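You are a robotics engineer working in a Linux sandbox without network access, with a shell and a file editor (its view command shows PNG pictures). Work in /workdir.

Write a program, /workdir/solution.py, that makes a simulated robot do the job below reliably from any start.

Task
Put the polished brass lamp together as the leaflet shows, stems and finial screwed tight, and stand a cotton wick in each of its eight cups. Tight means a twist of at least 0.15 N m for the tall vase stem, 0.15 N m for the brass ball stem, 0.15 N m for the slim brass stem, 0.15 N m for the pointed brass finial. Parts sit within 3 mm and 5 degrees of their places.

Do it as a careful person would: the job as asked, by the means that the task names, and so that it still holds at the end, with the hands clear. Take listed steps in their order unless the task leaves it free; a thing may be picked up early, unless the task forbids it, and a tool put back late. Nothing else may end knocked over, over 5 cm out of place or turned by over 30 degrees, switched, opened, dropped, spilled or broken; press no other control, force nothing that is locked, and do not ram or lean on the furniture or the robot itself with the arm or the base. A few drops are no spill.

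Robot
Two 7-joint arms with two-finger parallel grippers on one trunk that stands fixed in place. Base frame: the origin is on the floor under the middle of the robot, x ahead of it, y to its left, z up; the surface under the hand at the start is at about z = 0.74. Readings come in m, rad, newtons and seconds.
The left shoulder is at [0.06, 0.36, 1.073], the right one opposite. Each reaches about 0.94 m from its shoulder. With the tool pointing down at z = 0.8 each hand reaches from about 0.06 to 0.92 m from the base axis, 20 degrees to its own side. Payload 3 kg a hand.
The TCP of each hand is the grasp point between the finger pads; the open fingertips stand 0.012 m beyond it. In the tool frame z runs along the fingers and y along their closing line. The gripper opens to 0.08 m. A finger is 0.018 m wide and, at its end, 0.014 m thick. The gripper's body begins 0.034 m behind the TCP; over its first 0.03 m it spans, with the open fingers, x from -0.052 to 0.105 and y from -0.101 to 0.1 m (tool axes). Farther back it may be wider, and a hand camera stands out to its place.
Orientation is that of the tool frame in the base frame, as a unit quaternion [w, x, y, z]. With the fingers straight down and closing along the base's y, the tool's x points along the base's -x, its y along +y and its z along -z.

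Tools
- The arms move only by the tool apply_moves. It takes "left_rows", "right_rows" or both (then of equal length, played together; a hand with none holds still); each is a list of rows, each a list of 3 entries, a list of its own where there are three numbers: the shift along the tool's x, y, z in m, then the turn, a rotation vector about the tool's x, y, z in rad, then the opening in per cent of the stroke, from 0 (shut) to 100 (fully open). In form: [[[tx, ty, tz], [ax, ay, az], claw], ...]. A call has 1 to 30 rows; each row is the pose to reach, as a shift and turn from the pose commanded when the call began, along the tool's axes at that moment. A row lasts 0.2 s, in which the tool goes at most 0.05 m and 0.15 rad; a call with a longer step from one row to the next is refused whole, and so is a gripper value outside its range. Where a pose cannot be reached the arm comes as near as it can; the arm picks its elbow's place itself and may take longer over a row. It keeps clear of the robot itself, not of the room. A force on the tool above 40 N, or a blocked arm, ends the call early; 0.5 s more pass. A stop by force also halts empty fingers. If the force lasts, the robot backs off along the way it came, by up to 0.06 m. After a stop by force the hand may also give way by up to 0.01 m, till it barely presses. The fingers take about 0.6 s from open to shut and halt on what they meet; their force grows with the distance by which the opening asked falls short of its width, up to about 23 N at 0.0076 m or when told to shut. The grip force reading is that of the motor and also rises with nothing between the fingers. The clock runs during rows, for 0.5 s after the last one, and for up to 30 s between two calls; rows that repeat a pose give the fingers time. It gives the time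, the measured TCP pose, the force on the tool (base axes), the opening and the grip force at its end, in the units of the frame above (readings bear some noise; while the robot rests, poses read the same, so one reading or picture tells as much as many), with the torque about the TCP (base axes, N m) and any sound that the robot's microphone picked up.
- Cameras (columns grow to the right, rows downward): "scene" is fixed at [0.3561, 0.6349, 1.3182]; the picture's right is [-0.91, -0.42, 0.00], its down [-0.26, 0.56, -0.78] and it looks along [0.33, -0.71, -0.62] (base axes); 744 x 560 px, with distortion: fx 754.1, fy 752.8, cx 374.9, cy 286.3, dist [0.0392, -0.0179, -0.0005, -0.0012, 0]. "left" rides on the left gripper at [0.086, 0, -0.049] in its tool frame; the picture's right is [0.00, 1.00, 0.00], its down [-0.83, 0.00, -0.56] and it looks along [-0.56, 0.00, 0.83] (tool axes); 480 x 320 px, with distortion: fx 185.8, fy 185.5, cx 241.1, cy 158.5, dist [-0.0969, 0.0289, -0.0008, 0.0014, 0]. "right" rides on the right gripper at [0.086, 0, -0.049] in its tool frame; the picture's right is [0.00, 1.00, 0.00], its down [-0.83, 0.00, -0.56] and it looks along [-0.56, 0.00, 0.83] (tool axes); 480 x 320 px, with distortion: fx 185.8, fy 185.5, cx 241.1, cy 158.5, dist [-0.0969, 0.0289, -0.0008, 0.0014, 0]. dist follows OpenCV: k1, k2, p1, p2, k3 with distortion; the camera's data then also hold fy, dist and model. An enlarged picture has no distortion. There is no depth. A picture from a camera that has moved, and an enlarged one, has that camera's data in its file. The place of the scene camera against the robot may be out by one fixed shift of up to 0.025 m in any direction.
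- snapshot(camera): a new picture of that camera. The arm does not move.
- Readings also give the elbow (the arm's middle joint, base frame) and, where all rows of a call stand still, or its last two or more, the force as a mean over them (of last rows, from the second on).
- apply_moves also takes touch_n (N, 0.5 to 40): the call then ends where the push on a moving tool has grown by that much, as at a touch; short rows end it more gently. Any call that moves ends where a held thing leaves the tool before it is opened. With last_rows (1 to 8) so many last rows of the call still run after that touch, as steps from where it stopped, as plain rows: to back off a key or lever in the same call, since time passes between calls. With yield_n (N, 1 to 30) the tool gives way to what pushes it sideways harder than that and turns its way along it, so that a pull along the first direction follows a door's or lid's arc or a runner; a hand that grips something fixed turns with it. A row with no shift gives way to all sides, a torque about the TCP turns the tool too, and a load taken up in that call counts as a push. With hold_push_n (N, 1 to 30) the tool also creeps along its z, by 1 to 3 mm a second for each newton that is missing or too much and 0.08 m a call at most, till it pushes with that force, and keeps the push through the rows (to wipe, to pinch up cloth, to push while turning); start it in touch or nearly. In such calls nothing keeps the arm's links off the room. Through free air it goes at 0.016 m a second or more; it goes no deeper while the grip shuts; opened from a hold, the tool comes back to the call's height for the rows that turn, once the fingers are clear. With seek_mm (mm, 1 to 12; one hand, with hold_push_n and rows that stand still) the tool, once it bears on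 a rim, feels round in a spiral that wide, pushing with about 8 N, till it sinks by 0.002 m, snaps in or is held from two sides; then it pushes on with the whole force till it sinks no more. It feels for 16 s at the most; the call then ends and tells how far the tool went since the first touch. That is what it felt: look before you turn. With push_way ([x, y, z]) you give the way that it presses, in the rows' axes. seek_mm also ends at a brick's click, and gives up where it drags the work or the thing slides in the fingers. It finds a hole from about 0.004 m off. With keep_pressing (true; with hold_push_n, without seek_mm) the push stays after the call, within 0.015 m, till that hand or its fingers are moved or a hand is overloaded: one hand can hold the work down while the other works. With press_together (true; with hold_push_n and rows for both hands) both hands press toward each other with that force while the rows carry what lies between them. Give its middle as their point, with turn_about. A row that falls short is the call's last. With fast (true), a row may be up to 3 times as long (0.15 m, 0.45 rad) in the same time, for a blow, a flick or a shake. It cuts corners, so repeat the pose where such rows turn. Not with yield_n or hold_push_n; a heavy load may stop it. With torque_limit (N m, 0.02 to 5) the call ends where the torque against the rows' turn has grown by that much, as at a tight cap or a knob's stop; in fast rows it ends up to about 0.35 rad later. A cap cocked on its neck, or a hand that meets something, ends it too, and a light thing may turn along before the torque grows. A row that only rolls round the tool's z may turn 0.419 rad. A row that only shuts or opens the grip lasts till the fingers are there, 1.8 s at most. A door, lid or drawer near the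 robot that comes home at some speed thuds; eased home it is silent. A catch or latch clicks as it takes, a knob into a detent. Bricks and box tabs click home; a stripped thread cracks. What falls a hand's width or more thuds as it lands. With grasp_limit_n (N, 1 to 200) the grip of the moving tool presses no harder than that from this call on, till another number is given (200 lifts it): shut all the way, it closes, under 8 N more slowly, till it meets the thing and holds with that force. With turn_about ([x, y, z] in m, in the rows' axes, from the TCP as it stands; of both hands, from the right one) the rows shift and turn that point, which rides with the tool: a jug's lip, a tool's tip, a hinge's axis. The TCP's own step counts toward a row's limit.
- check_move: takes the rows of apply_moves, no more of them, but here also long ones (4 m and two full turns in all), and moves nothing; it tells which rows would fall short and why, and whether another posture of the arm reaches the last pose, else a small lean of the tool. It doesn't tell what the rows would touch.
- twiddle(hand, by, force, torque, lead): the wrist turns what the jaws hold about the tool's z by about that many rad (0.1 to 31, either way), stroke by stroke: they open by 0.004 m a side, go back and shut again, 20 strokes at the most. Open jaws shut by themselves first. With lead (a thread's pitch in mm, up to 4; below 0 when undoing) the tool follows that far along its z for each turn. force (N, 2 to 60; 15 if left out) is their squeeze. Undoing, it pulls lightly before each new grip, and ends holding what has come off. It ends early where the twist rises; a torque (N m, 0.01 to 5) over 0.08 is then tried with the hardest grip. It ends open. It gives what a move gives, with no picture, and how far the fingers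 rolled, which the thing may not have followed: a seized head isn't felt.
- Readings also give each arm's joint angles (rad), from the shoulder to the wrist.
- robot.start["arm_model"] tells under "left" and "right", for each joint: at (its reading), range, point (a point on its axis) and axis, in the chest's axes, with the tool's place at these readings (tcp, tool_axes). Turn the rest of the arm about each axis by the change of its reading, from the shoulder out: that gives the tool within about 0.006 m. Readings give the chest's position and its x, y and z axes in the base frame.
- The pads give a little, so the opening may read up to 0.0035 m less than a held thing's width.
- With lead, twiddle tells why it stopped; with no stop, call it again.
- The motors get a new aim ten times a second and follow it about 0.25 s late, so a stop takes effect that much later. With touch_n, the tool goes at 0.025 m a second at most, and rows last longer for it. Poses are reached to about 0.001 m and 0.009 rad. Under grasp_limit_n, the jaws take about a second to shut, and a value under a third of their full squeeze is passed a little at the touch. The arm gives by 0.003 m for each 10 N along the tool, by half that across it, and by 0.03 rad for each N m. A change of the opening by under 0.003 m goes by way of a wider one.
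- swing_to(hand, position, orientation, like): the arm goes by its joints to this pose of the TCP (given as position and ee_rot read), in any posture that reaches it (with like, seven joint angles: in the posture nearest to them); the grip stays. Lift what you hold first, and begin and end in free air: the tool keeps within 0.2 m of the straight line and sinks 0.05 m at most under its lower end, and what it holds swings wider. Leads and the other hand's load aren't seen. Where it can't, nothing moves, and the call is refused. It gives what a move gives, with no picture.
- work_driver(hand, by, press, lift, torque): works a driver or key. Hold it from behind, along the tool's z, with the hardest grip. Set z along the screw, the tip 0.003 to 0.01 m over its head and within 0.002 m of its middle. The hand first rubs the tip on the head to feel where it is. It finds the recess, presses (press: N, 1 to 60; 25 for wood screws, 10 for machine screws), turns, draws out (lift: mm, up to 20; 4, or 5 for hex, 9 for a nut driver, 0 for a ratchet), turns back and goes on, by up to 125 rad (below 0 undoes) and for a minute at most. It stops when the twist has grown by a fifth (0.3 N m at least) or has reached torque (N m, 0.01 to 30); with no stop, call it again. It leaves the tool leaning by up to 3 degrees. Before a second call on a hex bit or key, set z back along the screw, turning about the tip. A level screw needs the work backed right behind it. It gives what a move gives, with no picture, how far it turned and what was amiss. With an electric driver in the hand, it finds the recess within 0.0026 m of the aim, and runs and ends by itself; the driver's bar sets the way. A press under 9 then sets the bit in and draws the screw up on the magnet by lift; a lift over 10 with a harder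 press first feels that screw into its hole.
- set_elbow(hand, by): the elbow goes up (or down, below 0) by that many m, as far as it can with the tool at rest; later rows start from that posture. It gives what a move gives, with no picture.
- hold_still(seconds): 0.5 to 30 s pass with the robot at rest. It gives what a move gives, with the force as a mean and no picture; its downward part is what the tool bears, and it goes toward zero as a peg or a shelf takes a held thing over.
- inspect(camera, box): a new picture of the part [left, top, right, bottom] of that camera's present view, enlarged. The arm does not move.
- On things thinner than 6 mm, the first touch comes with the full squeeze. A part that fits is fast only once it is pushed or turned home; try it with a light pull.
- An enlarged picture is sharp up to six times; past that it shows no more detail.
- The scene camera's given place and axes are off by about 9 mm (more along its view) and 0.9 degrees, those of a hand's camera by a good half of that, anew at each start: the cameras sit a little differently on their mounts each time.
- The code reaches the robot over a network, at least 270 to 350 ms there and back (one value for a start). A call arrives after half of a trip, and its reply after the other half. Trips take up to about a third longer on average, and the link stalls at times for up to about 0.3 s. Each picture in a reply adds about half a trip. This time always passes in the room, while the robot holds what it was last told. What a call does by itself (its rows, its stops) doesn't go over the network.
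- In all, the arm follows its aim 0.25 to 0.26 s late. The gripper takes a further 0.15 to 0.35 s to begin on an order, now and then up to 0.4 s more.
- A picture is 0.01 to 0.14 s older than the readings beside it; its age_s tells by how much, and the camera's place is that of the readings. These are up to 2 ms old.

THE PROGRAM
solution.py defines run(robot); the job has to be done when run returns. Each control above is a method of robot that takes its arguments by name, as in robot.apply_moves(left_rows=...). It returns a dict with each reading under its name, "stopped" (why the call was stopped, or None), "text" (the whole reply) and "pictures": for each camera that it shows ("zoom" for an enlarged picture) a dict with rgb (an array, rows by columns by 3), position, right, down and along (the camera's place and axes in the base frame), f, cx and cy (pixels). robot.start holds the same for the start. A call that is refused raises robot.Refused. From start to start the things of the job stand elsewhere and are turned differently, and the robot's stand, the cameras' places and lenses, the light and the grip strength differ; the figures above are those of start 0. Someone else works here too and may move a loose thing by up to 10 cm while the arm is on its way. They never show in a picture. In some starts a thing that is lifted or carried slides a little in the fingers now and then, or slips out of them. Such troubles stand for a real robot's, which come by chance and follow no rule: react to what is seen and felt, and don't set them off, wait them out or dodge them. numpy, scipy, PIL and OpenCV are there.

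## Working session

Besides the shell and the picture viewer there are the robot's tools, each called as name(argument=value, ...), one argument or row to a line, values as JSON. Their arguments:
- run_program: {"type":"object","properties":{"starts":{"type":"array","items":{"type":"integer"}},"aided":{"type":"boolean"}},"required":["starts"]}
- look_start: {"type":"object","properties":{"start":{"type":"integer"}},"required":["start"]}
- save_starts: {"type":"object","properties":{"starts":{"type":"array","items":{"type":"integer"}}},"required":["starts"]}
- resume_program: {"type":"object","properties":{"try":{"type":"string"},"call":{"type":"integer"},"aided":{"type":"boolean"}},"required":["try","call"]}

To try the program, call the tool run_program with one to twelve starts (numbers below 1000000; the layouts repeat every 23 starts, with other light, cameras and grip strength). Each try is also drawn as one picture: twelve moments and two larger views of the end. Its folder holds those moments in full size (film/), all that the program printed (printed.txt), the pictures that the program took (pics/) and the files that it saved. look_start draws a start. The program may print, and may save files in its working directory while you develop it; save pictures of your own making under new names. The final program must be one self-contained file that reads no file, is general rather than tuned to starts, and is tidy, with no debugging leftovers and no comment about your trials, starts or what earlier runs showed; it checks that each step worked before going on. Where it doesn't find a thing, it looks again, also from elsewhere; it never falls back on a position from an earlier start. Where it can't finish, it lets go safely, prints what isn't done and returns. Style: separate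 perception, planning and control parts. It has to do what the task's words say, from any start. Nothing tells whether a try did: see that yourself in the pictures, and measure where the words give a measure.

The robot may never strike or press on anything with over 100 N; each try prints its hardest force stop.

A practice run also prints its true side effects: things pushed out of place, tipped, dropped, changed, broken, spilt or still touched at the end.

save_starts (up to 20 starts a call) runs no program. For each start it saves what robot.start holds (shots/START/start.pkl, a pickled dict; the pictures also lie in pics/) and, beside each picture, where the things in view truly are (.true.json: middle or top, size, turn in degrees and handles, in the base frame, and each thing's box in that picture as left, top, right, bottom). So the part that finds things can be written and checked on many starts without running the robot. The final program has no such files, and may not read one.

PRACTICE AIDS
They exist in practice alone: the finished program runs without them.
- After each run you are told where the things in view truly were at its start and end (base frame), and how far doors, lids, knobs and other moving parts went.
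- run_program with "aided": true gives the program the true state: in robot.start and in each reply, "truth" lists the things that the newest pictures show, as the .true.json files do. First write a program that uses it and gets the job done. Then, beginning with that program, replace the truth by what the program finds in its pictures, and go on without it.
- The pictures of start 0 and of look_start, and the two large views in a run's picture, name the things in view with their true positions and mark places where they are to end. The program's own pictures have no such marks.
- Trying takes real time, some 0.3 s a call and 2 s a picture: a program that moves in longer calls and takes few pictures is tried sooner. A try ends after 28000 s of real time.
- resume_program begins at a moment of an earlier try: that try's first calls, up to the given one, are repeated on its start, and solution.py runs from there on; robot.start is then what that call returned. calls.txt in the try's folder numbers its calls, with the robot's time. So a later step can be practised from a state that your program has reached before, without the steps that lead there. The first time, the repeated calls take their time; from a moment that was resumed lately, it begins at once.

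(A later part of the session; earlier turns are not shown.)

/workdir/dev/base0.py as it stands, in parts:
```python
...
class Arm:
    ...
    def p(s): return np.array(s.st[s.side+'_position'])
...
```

View /workdir/tmp/sheet.png

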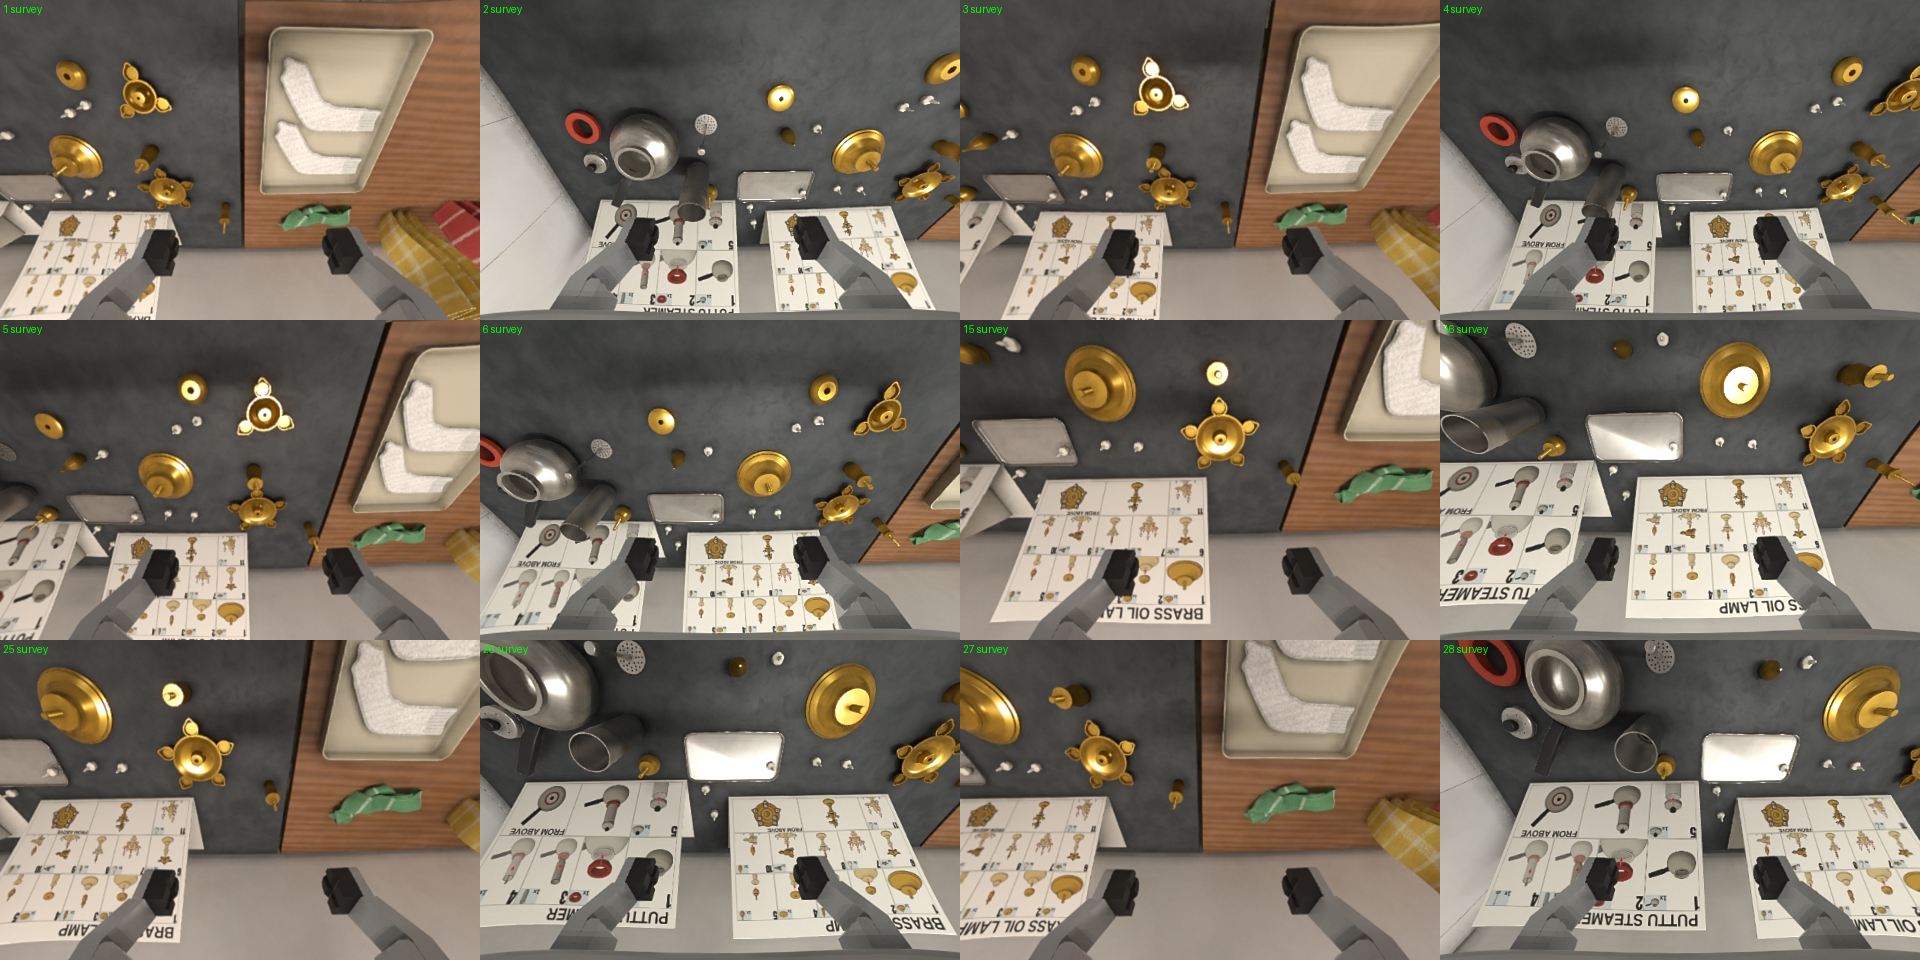

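```bash
cd /workdir
cat > dev/hull.py <<'EOF'
import pickle,numpy as np,cv2
from PIL import Image,ImageDraw
def pr(p,X):
    d=X-p['position']; c=np.stack([d@p['right'],d@p['down'],d@p['along']],-1)
    return np.stack([p['cx']+p['f']*c[...,0]/c[...,2],p['cy']+p['f']*c[...,1]/c[...,2]],-1)
z=pickle.load(open('runs/004_start8/zooms.pkl','rb'))
tiles=[]
def rect(p,c,half,top):
    v=np.array(c)-p['position']; v[2]=0; v/=np.linalg.norm(v); s=np.array([v[1],-v[0],0])
    k=10000
    xs=np.arange(-half*k,half*k)/k; zs=np.arange(top*k,-0.02*k,-1)/k
    X=np.array([c[0],c[1],0.74])+xs[None,:,None]*s+zs[:,None,None]*np.array([0,0,1.])
    uv=pr(p,X).astype(np.float32)
    im=cv2.remap(p['rgb'],uv[...,0],uv[...,1],cv2.INTER_CUBIC)
    d=np.array(c)-p['position']; print('elev',np.degrees(np.arctan2(-d[2],np.hypot(d[0],d[1]))))
    im=Image.fromarray(im); D=ImageDraw.Draw(im,'RGBA')
    for x in np.arange(-0.07,0.07,0.01): D.line([((x+half)*k,0),((x+half)*k,5000)],fill=(0,255,255,90))
    for zz in np.arange(-0.01,top,0.01): D.line([(0,(top-zz)*k),(5000,(top-zz)*k)],fill=(0,255,255,90)); D.text((2,(top-zz)*k),f'{zz*1000:.0f}')
    return im
N={t['name']:(t,p) for t,p in z}
ims=[rect(N[n][1],N[n][0]['centre'],0.03,0.11) for n in('tall vase stem','brass ball stem','slim brass stem')]
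W=Image.new('RGB',(1800,1300))
for i,a in enumerate(ims): W.paste(a,(600*i,0))
W.save('tmp/a.png')
EOF
python3 dev/hull.py
```

```text
elev 24.94083084149249
elev 20.134585102812
elev 29.539605684870033
```

View /workdir/tmp/a.png

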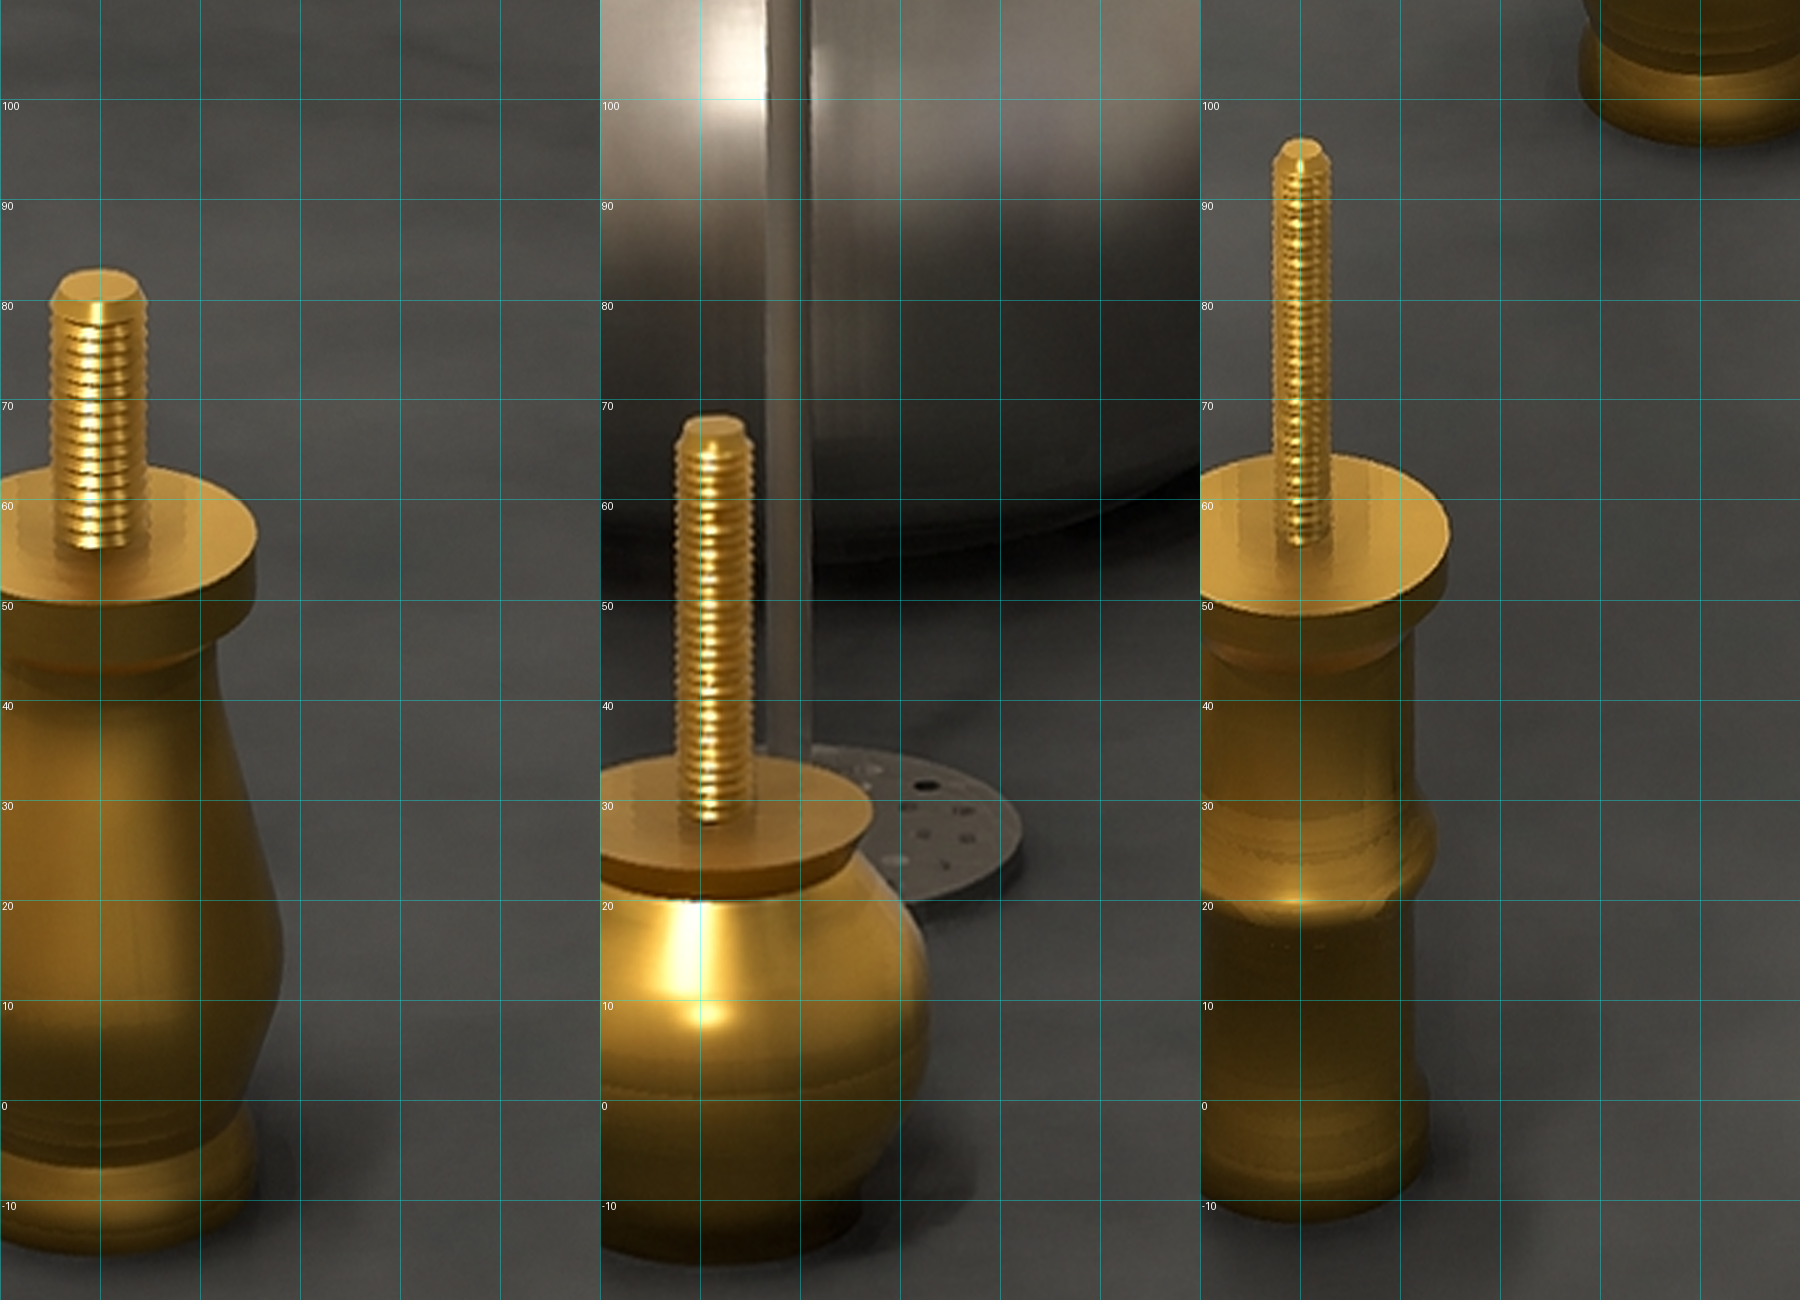

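```bash
cd /workdir; python3 - <<'EOF'
s=open('dev/hull.py').read()
s=s[:s.index("ims=[")].replace("def rect(p,c,half,top):","def rect(p,c,half,top,k=10000,dx=0,dz=0,bot=-0.02):").replace("    k=10000\n","").replace("-0.02*k","bot*k").replace("X=np.array([c[0],c[1],0.74])","X=np.array([c[0],c[1],0.74+dz])+dx*s").replace("np.arange(-0.01,top","np.arange(-0.03,top")
s+='''
W=Image.new('RGB',(1900,1350))
g=lambda n:(N[n][1],N[n][0]['centre'])
W.paste(rect(*g('brass lamp foot'),0.07,0.08,7000,-0.021,-0.009,-0.032),(0,0))
W.paste(rect(*g('brass bell collar'),0.03,0.032,7000,-0.020,-0.006),(990,0))
W.paste(rect(*g('flat brass ring'),0.03,0.032,7000,-0.020,-0.009),(990,400))
t,p=[a for a in z if 'wick' in a[0]['name']][0]
W.paste(rect(p,t['centre'],0.02,0.04,10000,-0.021,-0.008,-0.01),(1450,0))
W.paste(rect(*g('five-cup oil dish'),0.08,0.05,7000,-0.019,-0.003,-0.025),(0,800))
W.paste(rect(*g('three-cup oil dish'),0.055,0.05,7000,-0.018,-0.003,-0.025),(1125,800))
W.save('tmp/a.png')
'''
open('dev/hull2.py','w').write(s)
EOF
python3 dev/hull2.py; grep -l finial shots/*/pics/*.true.json | head -3; python3 - <<'EOF'
import json,glob
for f in sorted(glob.glob('/workdir/shots/*/pics/*.true.json')):
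    for t in json.load(open(f))['things']:
        if 'finial' in t['name']: print(f,t)
EOF
```

```text
elev 23.830122238490773
elev 29.705063162731296
elev 24.41814012675094
elev 24.784563090413016
elev 29.819759339785485
elev 34.35629445252203
```

View /workdir/tmp/a.png

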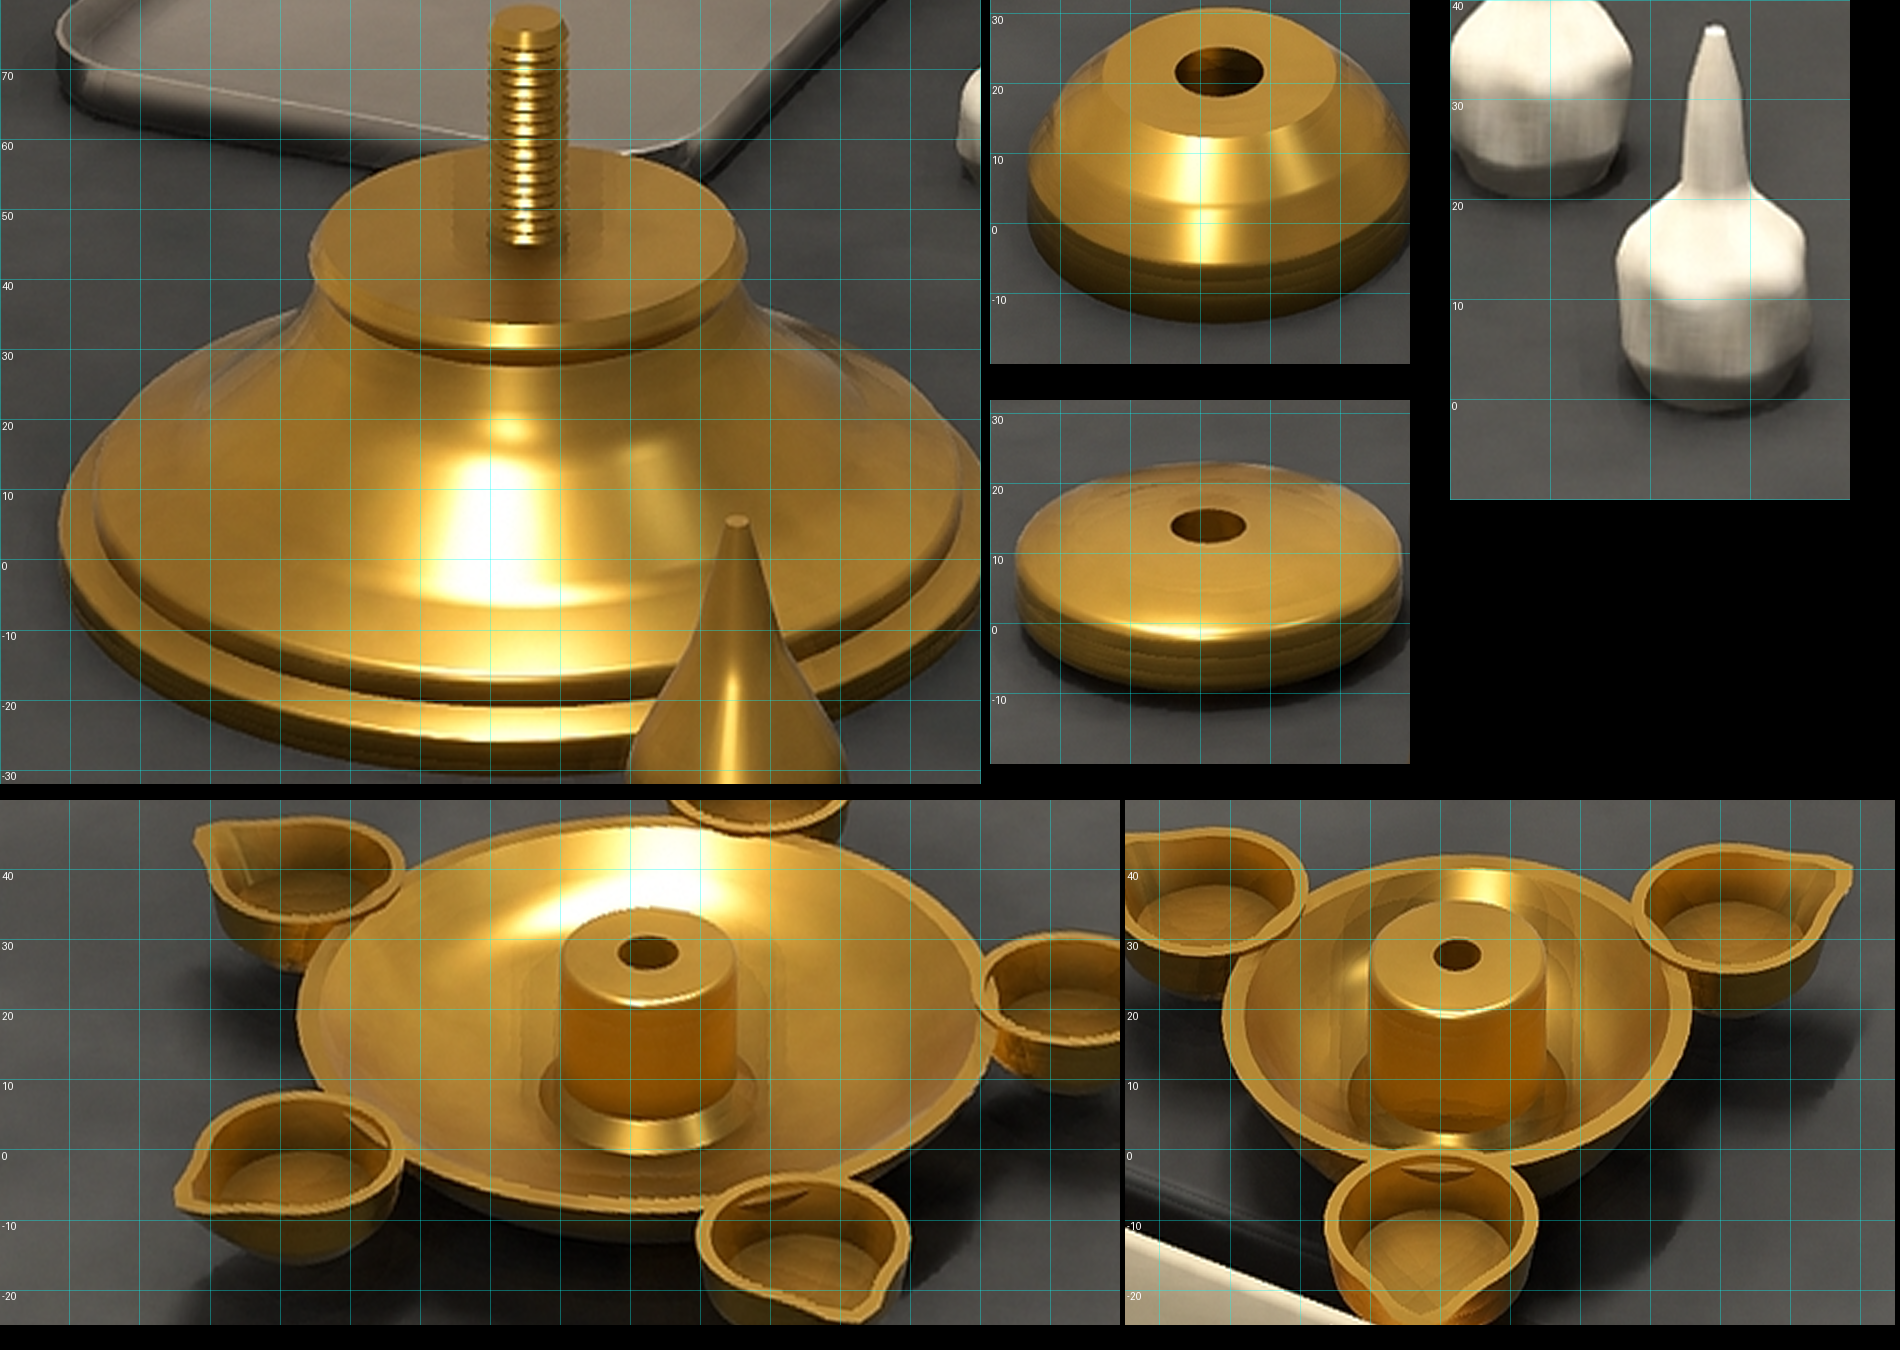

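```bash
cd /workdir; ls -la . dev runs; cat dev/base0.py
```

```text
.:
total 44
drwxr-xr-x  8 agent agent 4096 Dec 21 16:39 .
drwxr-xr-x 22 root  root  4096 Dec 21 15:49 ..
drwxr-xr-x  2 agent agent 4096 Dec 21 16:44 dev
drwxr-xr-x  2 agent agent 4096 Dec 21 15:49 pics
drwxr-xr-x 18 agent agent 4096 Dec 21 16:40 runs
drwxr-xr-x 22 agent agent 4096 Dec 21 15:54 shots
-rw-r--r--  1 agent agent 5877 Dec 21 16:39 solution.py
drwxr-xr-x  3 agent agent 4096 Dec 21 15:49 start0
drwxr-xr-x  2 agent agent 4096 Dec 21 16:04 tmp

dev:
total 44
drwxr-xr-x 2 agent agent 4096 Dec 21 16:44 .
drwxr-xr-x 8 agent agent 4096 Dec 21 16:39 ..
-rw-r--r-- 1 agent agent 4361 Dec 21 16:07 base0.py
-rw-r--r-- 1 agent agent 1664 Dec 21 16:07 e1.py
-rw-r--r-- 1 agent agent 1846 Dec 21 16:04 e2.py
-rw-r--r-- 1 agent agent 1739 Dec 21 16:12 e3.py
-rw-r--r-- 1 agent agent 1516 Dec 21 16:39 e4.py
-rw-r--r-- 1 agent agent 1345 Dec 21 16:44 hull.py
-rw-r--r-- 1 agent agent 1774 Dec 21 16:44 hull2.py
-rw-r--r-- 1 agent agent  578 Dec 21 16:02 sheet.py

runs:
total 72
drwxr-xr-x 18 agent agent 4096 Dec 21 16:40 .
drwxr-xr-x  8 agent agent 4096 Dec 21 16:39 ..
drwxr-xr-x  4 agent agent 4096 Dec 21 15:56 002_start9
drwxr-xr-x  4 agent agent 4096 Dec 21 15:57 003_start9
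drwxr-xr-x  4 agent agent 4096 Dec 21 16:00 004_start16
drwxr-xr-x  4 agent agent 4096 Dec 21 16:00 004_start8
drwxr-xr-x  4 agent agent 4096 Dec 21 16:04 005_start8
drwxr-xr-x  4 agent agent 4096 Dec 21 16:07 006_start8
drwxr-xr-x  4 agent agent 4096 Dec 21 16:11 007_start8
drwxr-xr-x  4 agent agent 4096 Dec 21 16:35 008_start8
drwxr-xr-x  4 agent agent 4096 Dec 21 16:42 009_start0
drwxr-xr-x  4 agent agent 4096 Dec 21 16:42 009_start1
drwxr-xr-x  4 agent agent 4096 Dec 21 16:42 009_start13
drwxr-xr-x  4 agent agent 4096 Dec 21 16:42 009_start16
drwxr-xr-x  4 agent agent 4096 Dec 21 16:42 009_start18
drwxr-xr-x  4 agent agent 4096 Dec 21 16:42 009_start2
drwxr-xr-x  4 agent agent 4096 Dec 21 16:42 009_start3
drwxr-xr-x  4 agent agent 4096 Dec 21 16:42 009_start7
import pickle, numpy as np, cv2
from scipy.spatial.transform import Rotation as Rot
R0=np.diag([-1.,1.,-1.])
def ori(yaw=0.,pitch=0.,roll=0.):
    return Rot.from_euler('ZYX',[yaw,-pitch,roll]).as_matrix()@R0
def proj(p,X):
    d=np.array(X)-p['position']; c=np.array([d@p['right'],d@p['down'],d@p['along']])
    x,y=c[0]/c[2],c[1]/c[2]; r2=x*x+y*y; k=p['dist']; s=1+k[0]*r2+k[1]*r2*r2
    return p['cx']+p['f']*x*s, p['cy']+p['fy']*y*s, c[2]
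SHOTS=[]
class Arm:
    def __init__(s,robot,side,st):
        s.r=robot; s.side=side; s.st=st; s.claw=st[side+'_grip_width']/0.08*100 if st[side+'_grip_force']<2 else 0
        s.claw=min(100,s.claw); s.sync()
    @property
    def p(s): return np.array(s.st[s.side+'_position'])
    @property
    def R(s):
        w,x,y,z=s.st[s.side+'_ee_rot']; return Rot.from_quat([x,y,z,w]).as_matrix()
    def upd(s,r,tag='',full=False):
        s.st.update({k:v for k,v in r.items() if k!='pictures'})
        g=lambda k:s.st[s.side+'_'+k]
        print(tag,s.side[0],'t',r.get('time'),g('position'),g('ee_rot'),'F',g('ft_force'),'T',g('ft_torque'),'w',g('grip_width'),g('grip_force'),'STOP' if r['stopped'] else '')
        ex=[l for l in r['text'].split('\n') if not l.startswith(('time','left_','right_','chest')) and 'joints allow' not in l]
        if ex: print('     >>',ex)
        return r
    def call(s,rows,tag='',**kw):
        return s.upd(s.r.apply_moves(**{s.side+'_rows':rows},**kw),tag)
    def go(s,p=None,R=None,claw=None,step=0.04,tag='',ease=True,**kw):
        p=s.cp if p is None else np.array(p,float); R=s.cR if R is None else R
        if claw is not None: s.claw=claw
        d=s.cR.T@(p-s.cp); a=Rot.from_matrix(s.cR.T@R).as_rotvec()
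        n=int(max(1,np.ceil(np.linalg.norm(d)/step),np.ceil(np.linalg.norm(a)/0.14)))
        f=np.arange(1,n+1)/n
        if ease and n>1 and n<19:
            n=int(np.ceil(n*1.6)); f=(1-np.cos(np.pi*np.arange(1,n+1)/n))/2
        r=s.call([[list(d*i),list(a*i),s.claw] for i in f],tag,**kw)
        if 'hold_push_n' in kw or 'yield_n' in kw: s.sync()
        elif r['stopped']:
            D=p-s.cp; t=np.clip((s.p-s.cp)@D/(D@D+1e-12),0,1); s.cp=s.cp+t*D; s.cR=s.cR@Rot.from_rotvec(a*t).as_matrix()
        else: s.cp,s.cR=p,R
        return r
    def sync(s): s.cp,s.cR=s.p,s.R
    def go2(s,p,R=None,**kw):
        r=s.go(p,R,**kw)
        for i in range(3):
            e=np.array(p)-s.p
            if np.abs(e[:2]).max()<0.0004 or r['stopped']: break
            r=s.go(s.cp+0.7*e,tag='  fine')
        return r
    def grip(s,claw,**kw):
        s.claw=claw
        return s.call([[[0,0,0],[0,0,0],claw]],'grip',**kw)
    def shot(s,X=None,size=0.1,tag='',cam=None):
        cam=cam or s.side
        if X is None: r=s.r.snapshot(camera=cam); pic=r['pictures'][cam]
        else:
            c=dict(s.r.cams[cam])
            if cam!='scene':
                w,x,y,z=s.st[cam+'_ee_rot']; R=Rot.from_quat([x,y,z,w]).as_matrix()
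                c['position']=np.array(s.st[cam+'_position'])+R@c['position']
                for k in('right','down','along'): c[k]=R@c[k]
            u,v,z=proj(c,X); h=size/2*c['f']/z; H,W=c['rgb'].shape[:2]
            u=np.clip(u,10,W-10); v=np.clip(v,10,H-10)
            r=s.r.inspect(camera=cam,box=[int(max(0,u-h*1.4)),int(max(0,v-h)),int(min(W,u+h*1.4)),int(min(H,v+h))]); pic=r['pictures']['zoom']
        SHOTS.append(dict(tag=tag,cam=cam,pic=pic,st={k:v for k,v in s.st.items() if k not in('pictures','truth')},truth=r.get('truth')))
        pickle.dump(SHOTS,open('shots.pkl','wb'))
        return r
def setup(robot):
    st=dict(robot.start)
    robot.cams={}
    pics=dict(st['pictures'])
    for c in('scene','left','right'):
        if c not in pics: pics[c]=robot.snapshot(camera=c)['pictures'][c]
        p=dict(pics[c])
        if c!='scene':
            w,x,y,z=st[c+'_ee_rot']; R=Rot.from_quat([x,y,z,w]).as_matrix()
            p['position']=R.T@(p['position']-np.array(st[c+'_position']))
            for k in('right','down','along'): p[k]=R.T@p[k]
        robot.cams[c]=p
    return Arm(robot,'left',st),Arm(robot,'right',st)
def find(truth,name):
    for t in truth or []:
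        if name in t['name']: return t
def show(r,*names):
    for t in r.get('truth') or []:
        if any(n in t['name'] for n in names): print('   TRUE',t['name'],t['centre'],'yaw',t['yaw'],'tilt',t['tilt'],t['foot_top_z'])
```

View /workdir/start0/pics/000_scene.png

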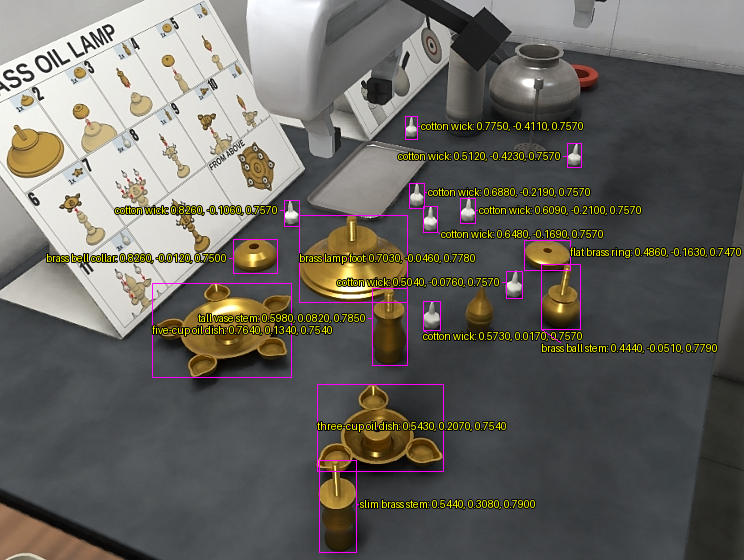

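```bash
cd /workdir; cat dev/e4.py dev/sheet.py; python -c "
import pickle
S=pickle.load(open('runs/009_start7/shots.pkl','rb'))
for i,s in enumerate(S): print(i,s['tag'],s['cam'],s['pic']['rgb'].shape,round(s['pic']['f'],1))
for t in S[0]['truth']: print(t)
print({k:v for k,v in S[1]['pic'].items() if k!='rgb'})
"; python dev/sheet.py 009_start7 "range(0,12)" 3
```

```text
def both(robot,L,R,tl,tr):
    rows={}; n=1; D={}
    for A,(p,Rn) in((L,tl),(R,tr)):
        d=A.cR.T@(np.array(p)-A.cp); a=Rot.from_matrix(A.cR.T@Rn).as_rotvec(); D[A.side]=(d,a)
        n=max(n,int(np.ceil(np.linalg.norm(d)/0.048)),int(np.ceil(np.linalg.norm(a)/0.145)))
        A.cp,A.cR=np.array(p),Rn
    r=robot.apply_moves(**{k+'_rows':[[list(d*i/n),list(a*i/n),100] for i in range(1,n+1)] for k,(d,a) in D.items()})
    L.upd(r); return r
def run(robot):
    L,R=setup(robot)
    T=robot.start['truth']
    SHOTS.append(dict(tag='start',cam='scene',pic=robot.start['pictures']['scene'],truth=T))
    P=[(0.45,0.40),(0.45,0.28),(0.45,0.15),(0.66,0.15),(0.66,0.28),(0.66,0.40)]
    for i,(x,y) in enumerate(P):
        both(robot,L,R,([x,y,1.08],ori()),([x,-y,1.08],ori()))
        for A in(L,R): A.shot(tag='survey')
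        if i in(2,3):
            for t in T:
                c=t['centre']
                if (c[0]>0.66)==(i==3):
                    (L if c[1]>0 else R).shot(c,max(t['size'])*1.2+0.03,tag='zoom '+t['name'])
    for A,O,sg,nm in((R,L,-1,'ring'),(L,R,1,'three')):
        t=find(T,nm); c=np.array(t['centre'])
        if c[0]>0.7: t=find(T,'collar'); c=np.array(t['centre'])
        if A is L: O.go([0.45,-0.35,1.08],ori())
        for k,(yaw,pitch,z) in enumerate([(1.2*sg,0,0.99),(0,0,0.99),(0,0.4,0.95),(-1.2*sg,0,0.99),(-1.2*sg,0,1.08)]):
            A.go([c[0]-0.1*pitch,c[1],z],ori(yaw,pitch),ease=False,step=0.048)
            A.shot(c,max(t['size'])*1.2+0.03,tag='cal '+t['name'])
import sys,pickle,glob
from PIL import Image,ImageDraw
d=sorted(glob.glob(f'/workdir/runs/*{sys.argv[1]}*'))[-1]
S=pickle.load(open(d+'/shots.pkl','rb'))
idx=eval(sys.argv[2]) if len(sys.argv)>2 else range(len(S))
idx=list(idx); nc=int(sys.argv[3]) if len(sys.argv)>3 else 4
im=Image.new('RGB',(480*nc,320*((len(idx)+nc-1)//nc)))
for k,i in enumerate(idx):
    a=Image.fromarray(S[i]['pic']['rgb']); a.thumbnail((480,320)); ImageDraw.Draw(a).text((3,3),f"{i} {S[i]['tag']}",fill=(0,255,0))
    im.paste(a,(k%nc*480,k//nc*320))
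im.save('/workdir/tmp/sheet.png'); print(d,len(S))
0 start scene (560, 744, 3) 646.5
1 survey left (320, 480, 3) 185.8
2 survey right (320, 480, 3) 185.8
3 survey left (320, 480, 3) 185.8
4 survey right (320, 480, 3) 185.8
5 survey left (320, 480, 3) 185.8
6 survey right (320, 480, 3) 185.8
7 zoom brass lamp foot right (320, 480, 3) 693.1
8 zoom brass bell collar left (320, 480, 3) 1005.1
9 zoom flat brass ring right (320, 480, 3) 1151.2
10 zoom three-cup oil dish left (320, 480, 3) 693.1
11 zoom cotton wick left (320, 480, 3) 1551.0
12 zoom cotton wick left (320, 480, 3) 1591.8
13 zoom cotton wick right (320, 480, 3) 1774.3
14 zoom tall vase stem left (320, 480, 3) 947.8
15 survey left (320, 480, 3) 185.8
16 survey right (320, 480, 3) 185.8
17 zoom five-cup oil dish left (320, 480, 3) 570.6
18 zoom cotton wick left (320, 480, 3) 1676.0
19 zoom cotton wick right (320, 480, 3) 2072.8
20 zoom cotton wick right (320, 480, 3) 1697.4
21 zoom cotton wick right (320, 480, 3) 1774.3
22 zoom cotton wick right (320, 480, 3) 1928.6
23 zoom brass ball stem right (320, 480, 3) 883.6
24 zoom slim brass stem left (320, 480, 3) 795.9
25 survey left (320, 480, 3) 185.8
26 survey right (320, 480, 3) 185.8
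27 survey left (320, 480, 3) 185.8
28 survey right (320, 480, 3) 185.8
29 cal flat brass ring right (320, 480, 3) 921.6
30 cal flat brass ring right (320, 480, 3) 906.5
31 cal flat brass ring right (320, 480, 3) 710.1
32 cal flat brass ring right (320, 480, 3) 921.6
33 cal flat brass ring right (320, 480, 3) 1129.7
34 cal three-cup oil dish left (320, 480, 3) 545.0
35 cal three-cup oil dish left (320, 480, 3) 544.1
36 cal three-cup oil dish left (320, 480, 3) 423.3
37 cal three-cup oil dish left (320, 480, 3) 544.1
38 cal three-cup oil dish left (320, 480, 3) 684.6
{'name': 'brass lamp foot', 'centre': [0.612, -0.046, 0.778], 'size': [0.136, 0.136, 0.076], 'yaw': 2.0, 'tilt': 0, 'foot_top_z': [0.74, 0.816]}
{'name': 'brass bell collar', 'centre': [0.411, 0.051, 0.75], 'size': [0.056, 0.056, 0.02], 'yaw': 4.0, 'tilt': 0, 'foot_top_z': [0.74, 0.76]}
{'name': 'flat brass ring', 'centre': [0.472, -0.277, 0.747], 'size': [0.056, 0.056, 0.014], 'yaw': -37.0, 'tilt': 0, 'foot_top_z': [0.74, 0.754]}
{'name': 'five-cup oil dish', 'centre': [0.711, 0.185, 0.754], 'size': [0.147, 0.142, 0.028], 'yaw': -86.0, 'tilt': 0, 'foot_top_z': [0.74, 0.768]}
{'name': 'three-cup oil dish', 'centre': [0.461, 0.199, 0.754], 'size': [0.107, 0.097, 0.028], 'yaw': 157.0, 'tilt': 0, 'foot_top_z': [0.74, 0.768]}
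{'name': 'cotton wick', 'centre': [0.471, 0.054, 0.757], 'size': [0.019, 0.018, 0.035], 'yaw': 38.0, 'tilt': 0, 'foot_top_z': [0.74, 0.775]}
{'name': 'cotton wick', 'centre': [0.735, 0.008, 0.757], 'size': [0.019, 0.018, 0.035], 'yaw': -83.0, 'tilt': 0, 'foot_top_z': [0.74, 0.775]}
{'name': 'cotton wick', 'centre': [0.488, 0.008, 0.757], 'size': [0.019, 0.018, 0.035], 'yaw': 78.0, 'tilt': 0, 'foot_top_z': [0.74, 0.775]}
{'name': 'cotton wick', 'centre': [0.878, -0.299, 0.757], 'size': [0.019, 0.018, 0.035], 'yaw': 170.0, 'tilt': 0, 'foot_top_z': [0.74, 0.775]}
{'name': 'cotton wick', 'centre': [0.73, -0.066, 0.757], 'size': [0.019, 0.018, 0.035], 'yaw': 12.0, 'tilt': 0, 'foot_top_z': [0.74, 0.775]}
{'name': 'cotton wick', 'centre': [0.741, -0.169, 0.761], 'size': [0.019, 0.018, 0.035], 'yaw': -26.0, 'tilt': 0, 'foot_top_z': [0.744, 0.779]}
{'name': 'cotton wick', 'centre': [0.8, -0.317, 0.757], 'size': [0.019, 0.018, 0.035], 'yaw': 67.0, 'tilt': 0, 'foot_top_z': [0.74, 0.775]}
{'name': 'cotton wick', 'centre': [0.541, -0.181, 0.757], 'size': [0.019, 0.018, 0.035], 'yaw': 21.0, 'tilt': 0, 'foot_top_z': [0.74, 0.775]}
{'name': 'tall vase stem', 'centre': [0.592, 0.172, 0.785], 'size': [0.037, 0.036, 0.09], 'yaw': -152.0, 'tilt': 0, 'foot_top_z': [0.74, 0.83]}
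{'name': 'brass ball stem', 'centre': [0.731, -0.436, 0.779], 'size': [0.044, 0.043, 0.079], 'yaw': -72.0, 'tilt': 0, 'foot_top_z': [0.74, 0.819]}
{'name': 'slim brass stem', 'centre': [0.79, 0.343, 0.79], 'size': [0.03, 0.029, 0.101], 'yaw': 5.0, 'tilt': 0, 'foot_top_z': [0.74, 0.841]}
{'position': array([0.3631, 0.3962, 1.1296]), 'right': array([-8.e-04,  1.e+00, -4.e-04]), 'down': array([8.265e-01, 8.000e-04, 5.630e-01]), 'along': array([ 5.630e-01,  1.000e-04, -8.265e-01]), 'f': 185.8, 'cx': 241.1, 'cy': 158.5, 'fy': 185.5, 'dist': array([-0.0969,  0.0289, -0.0008,  0.0014,  0.    ]), 'model': 'radial', 'age_s': 0.09}
/workdir/runs/009_start7 39
```

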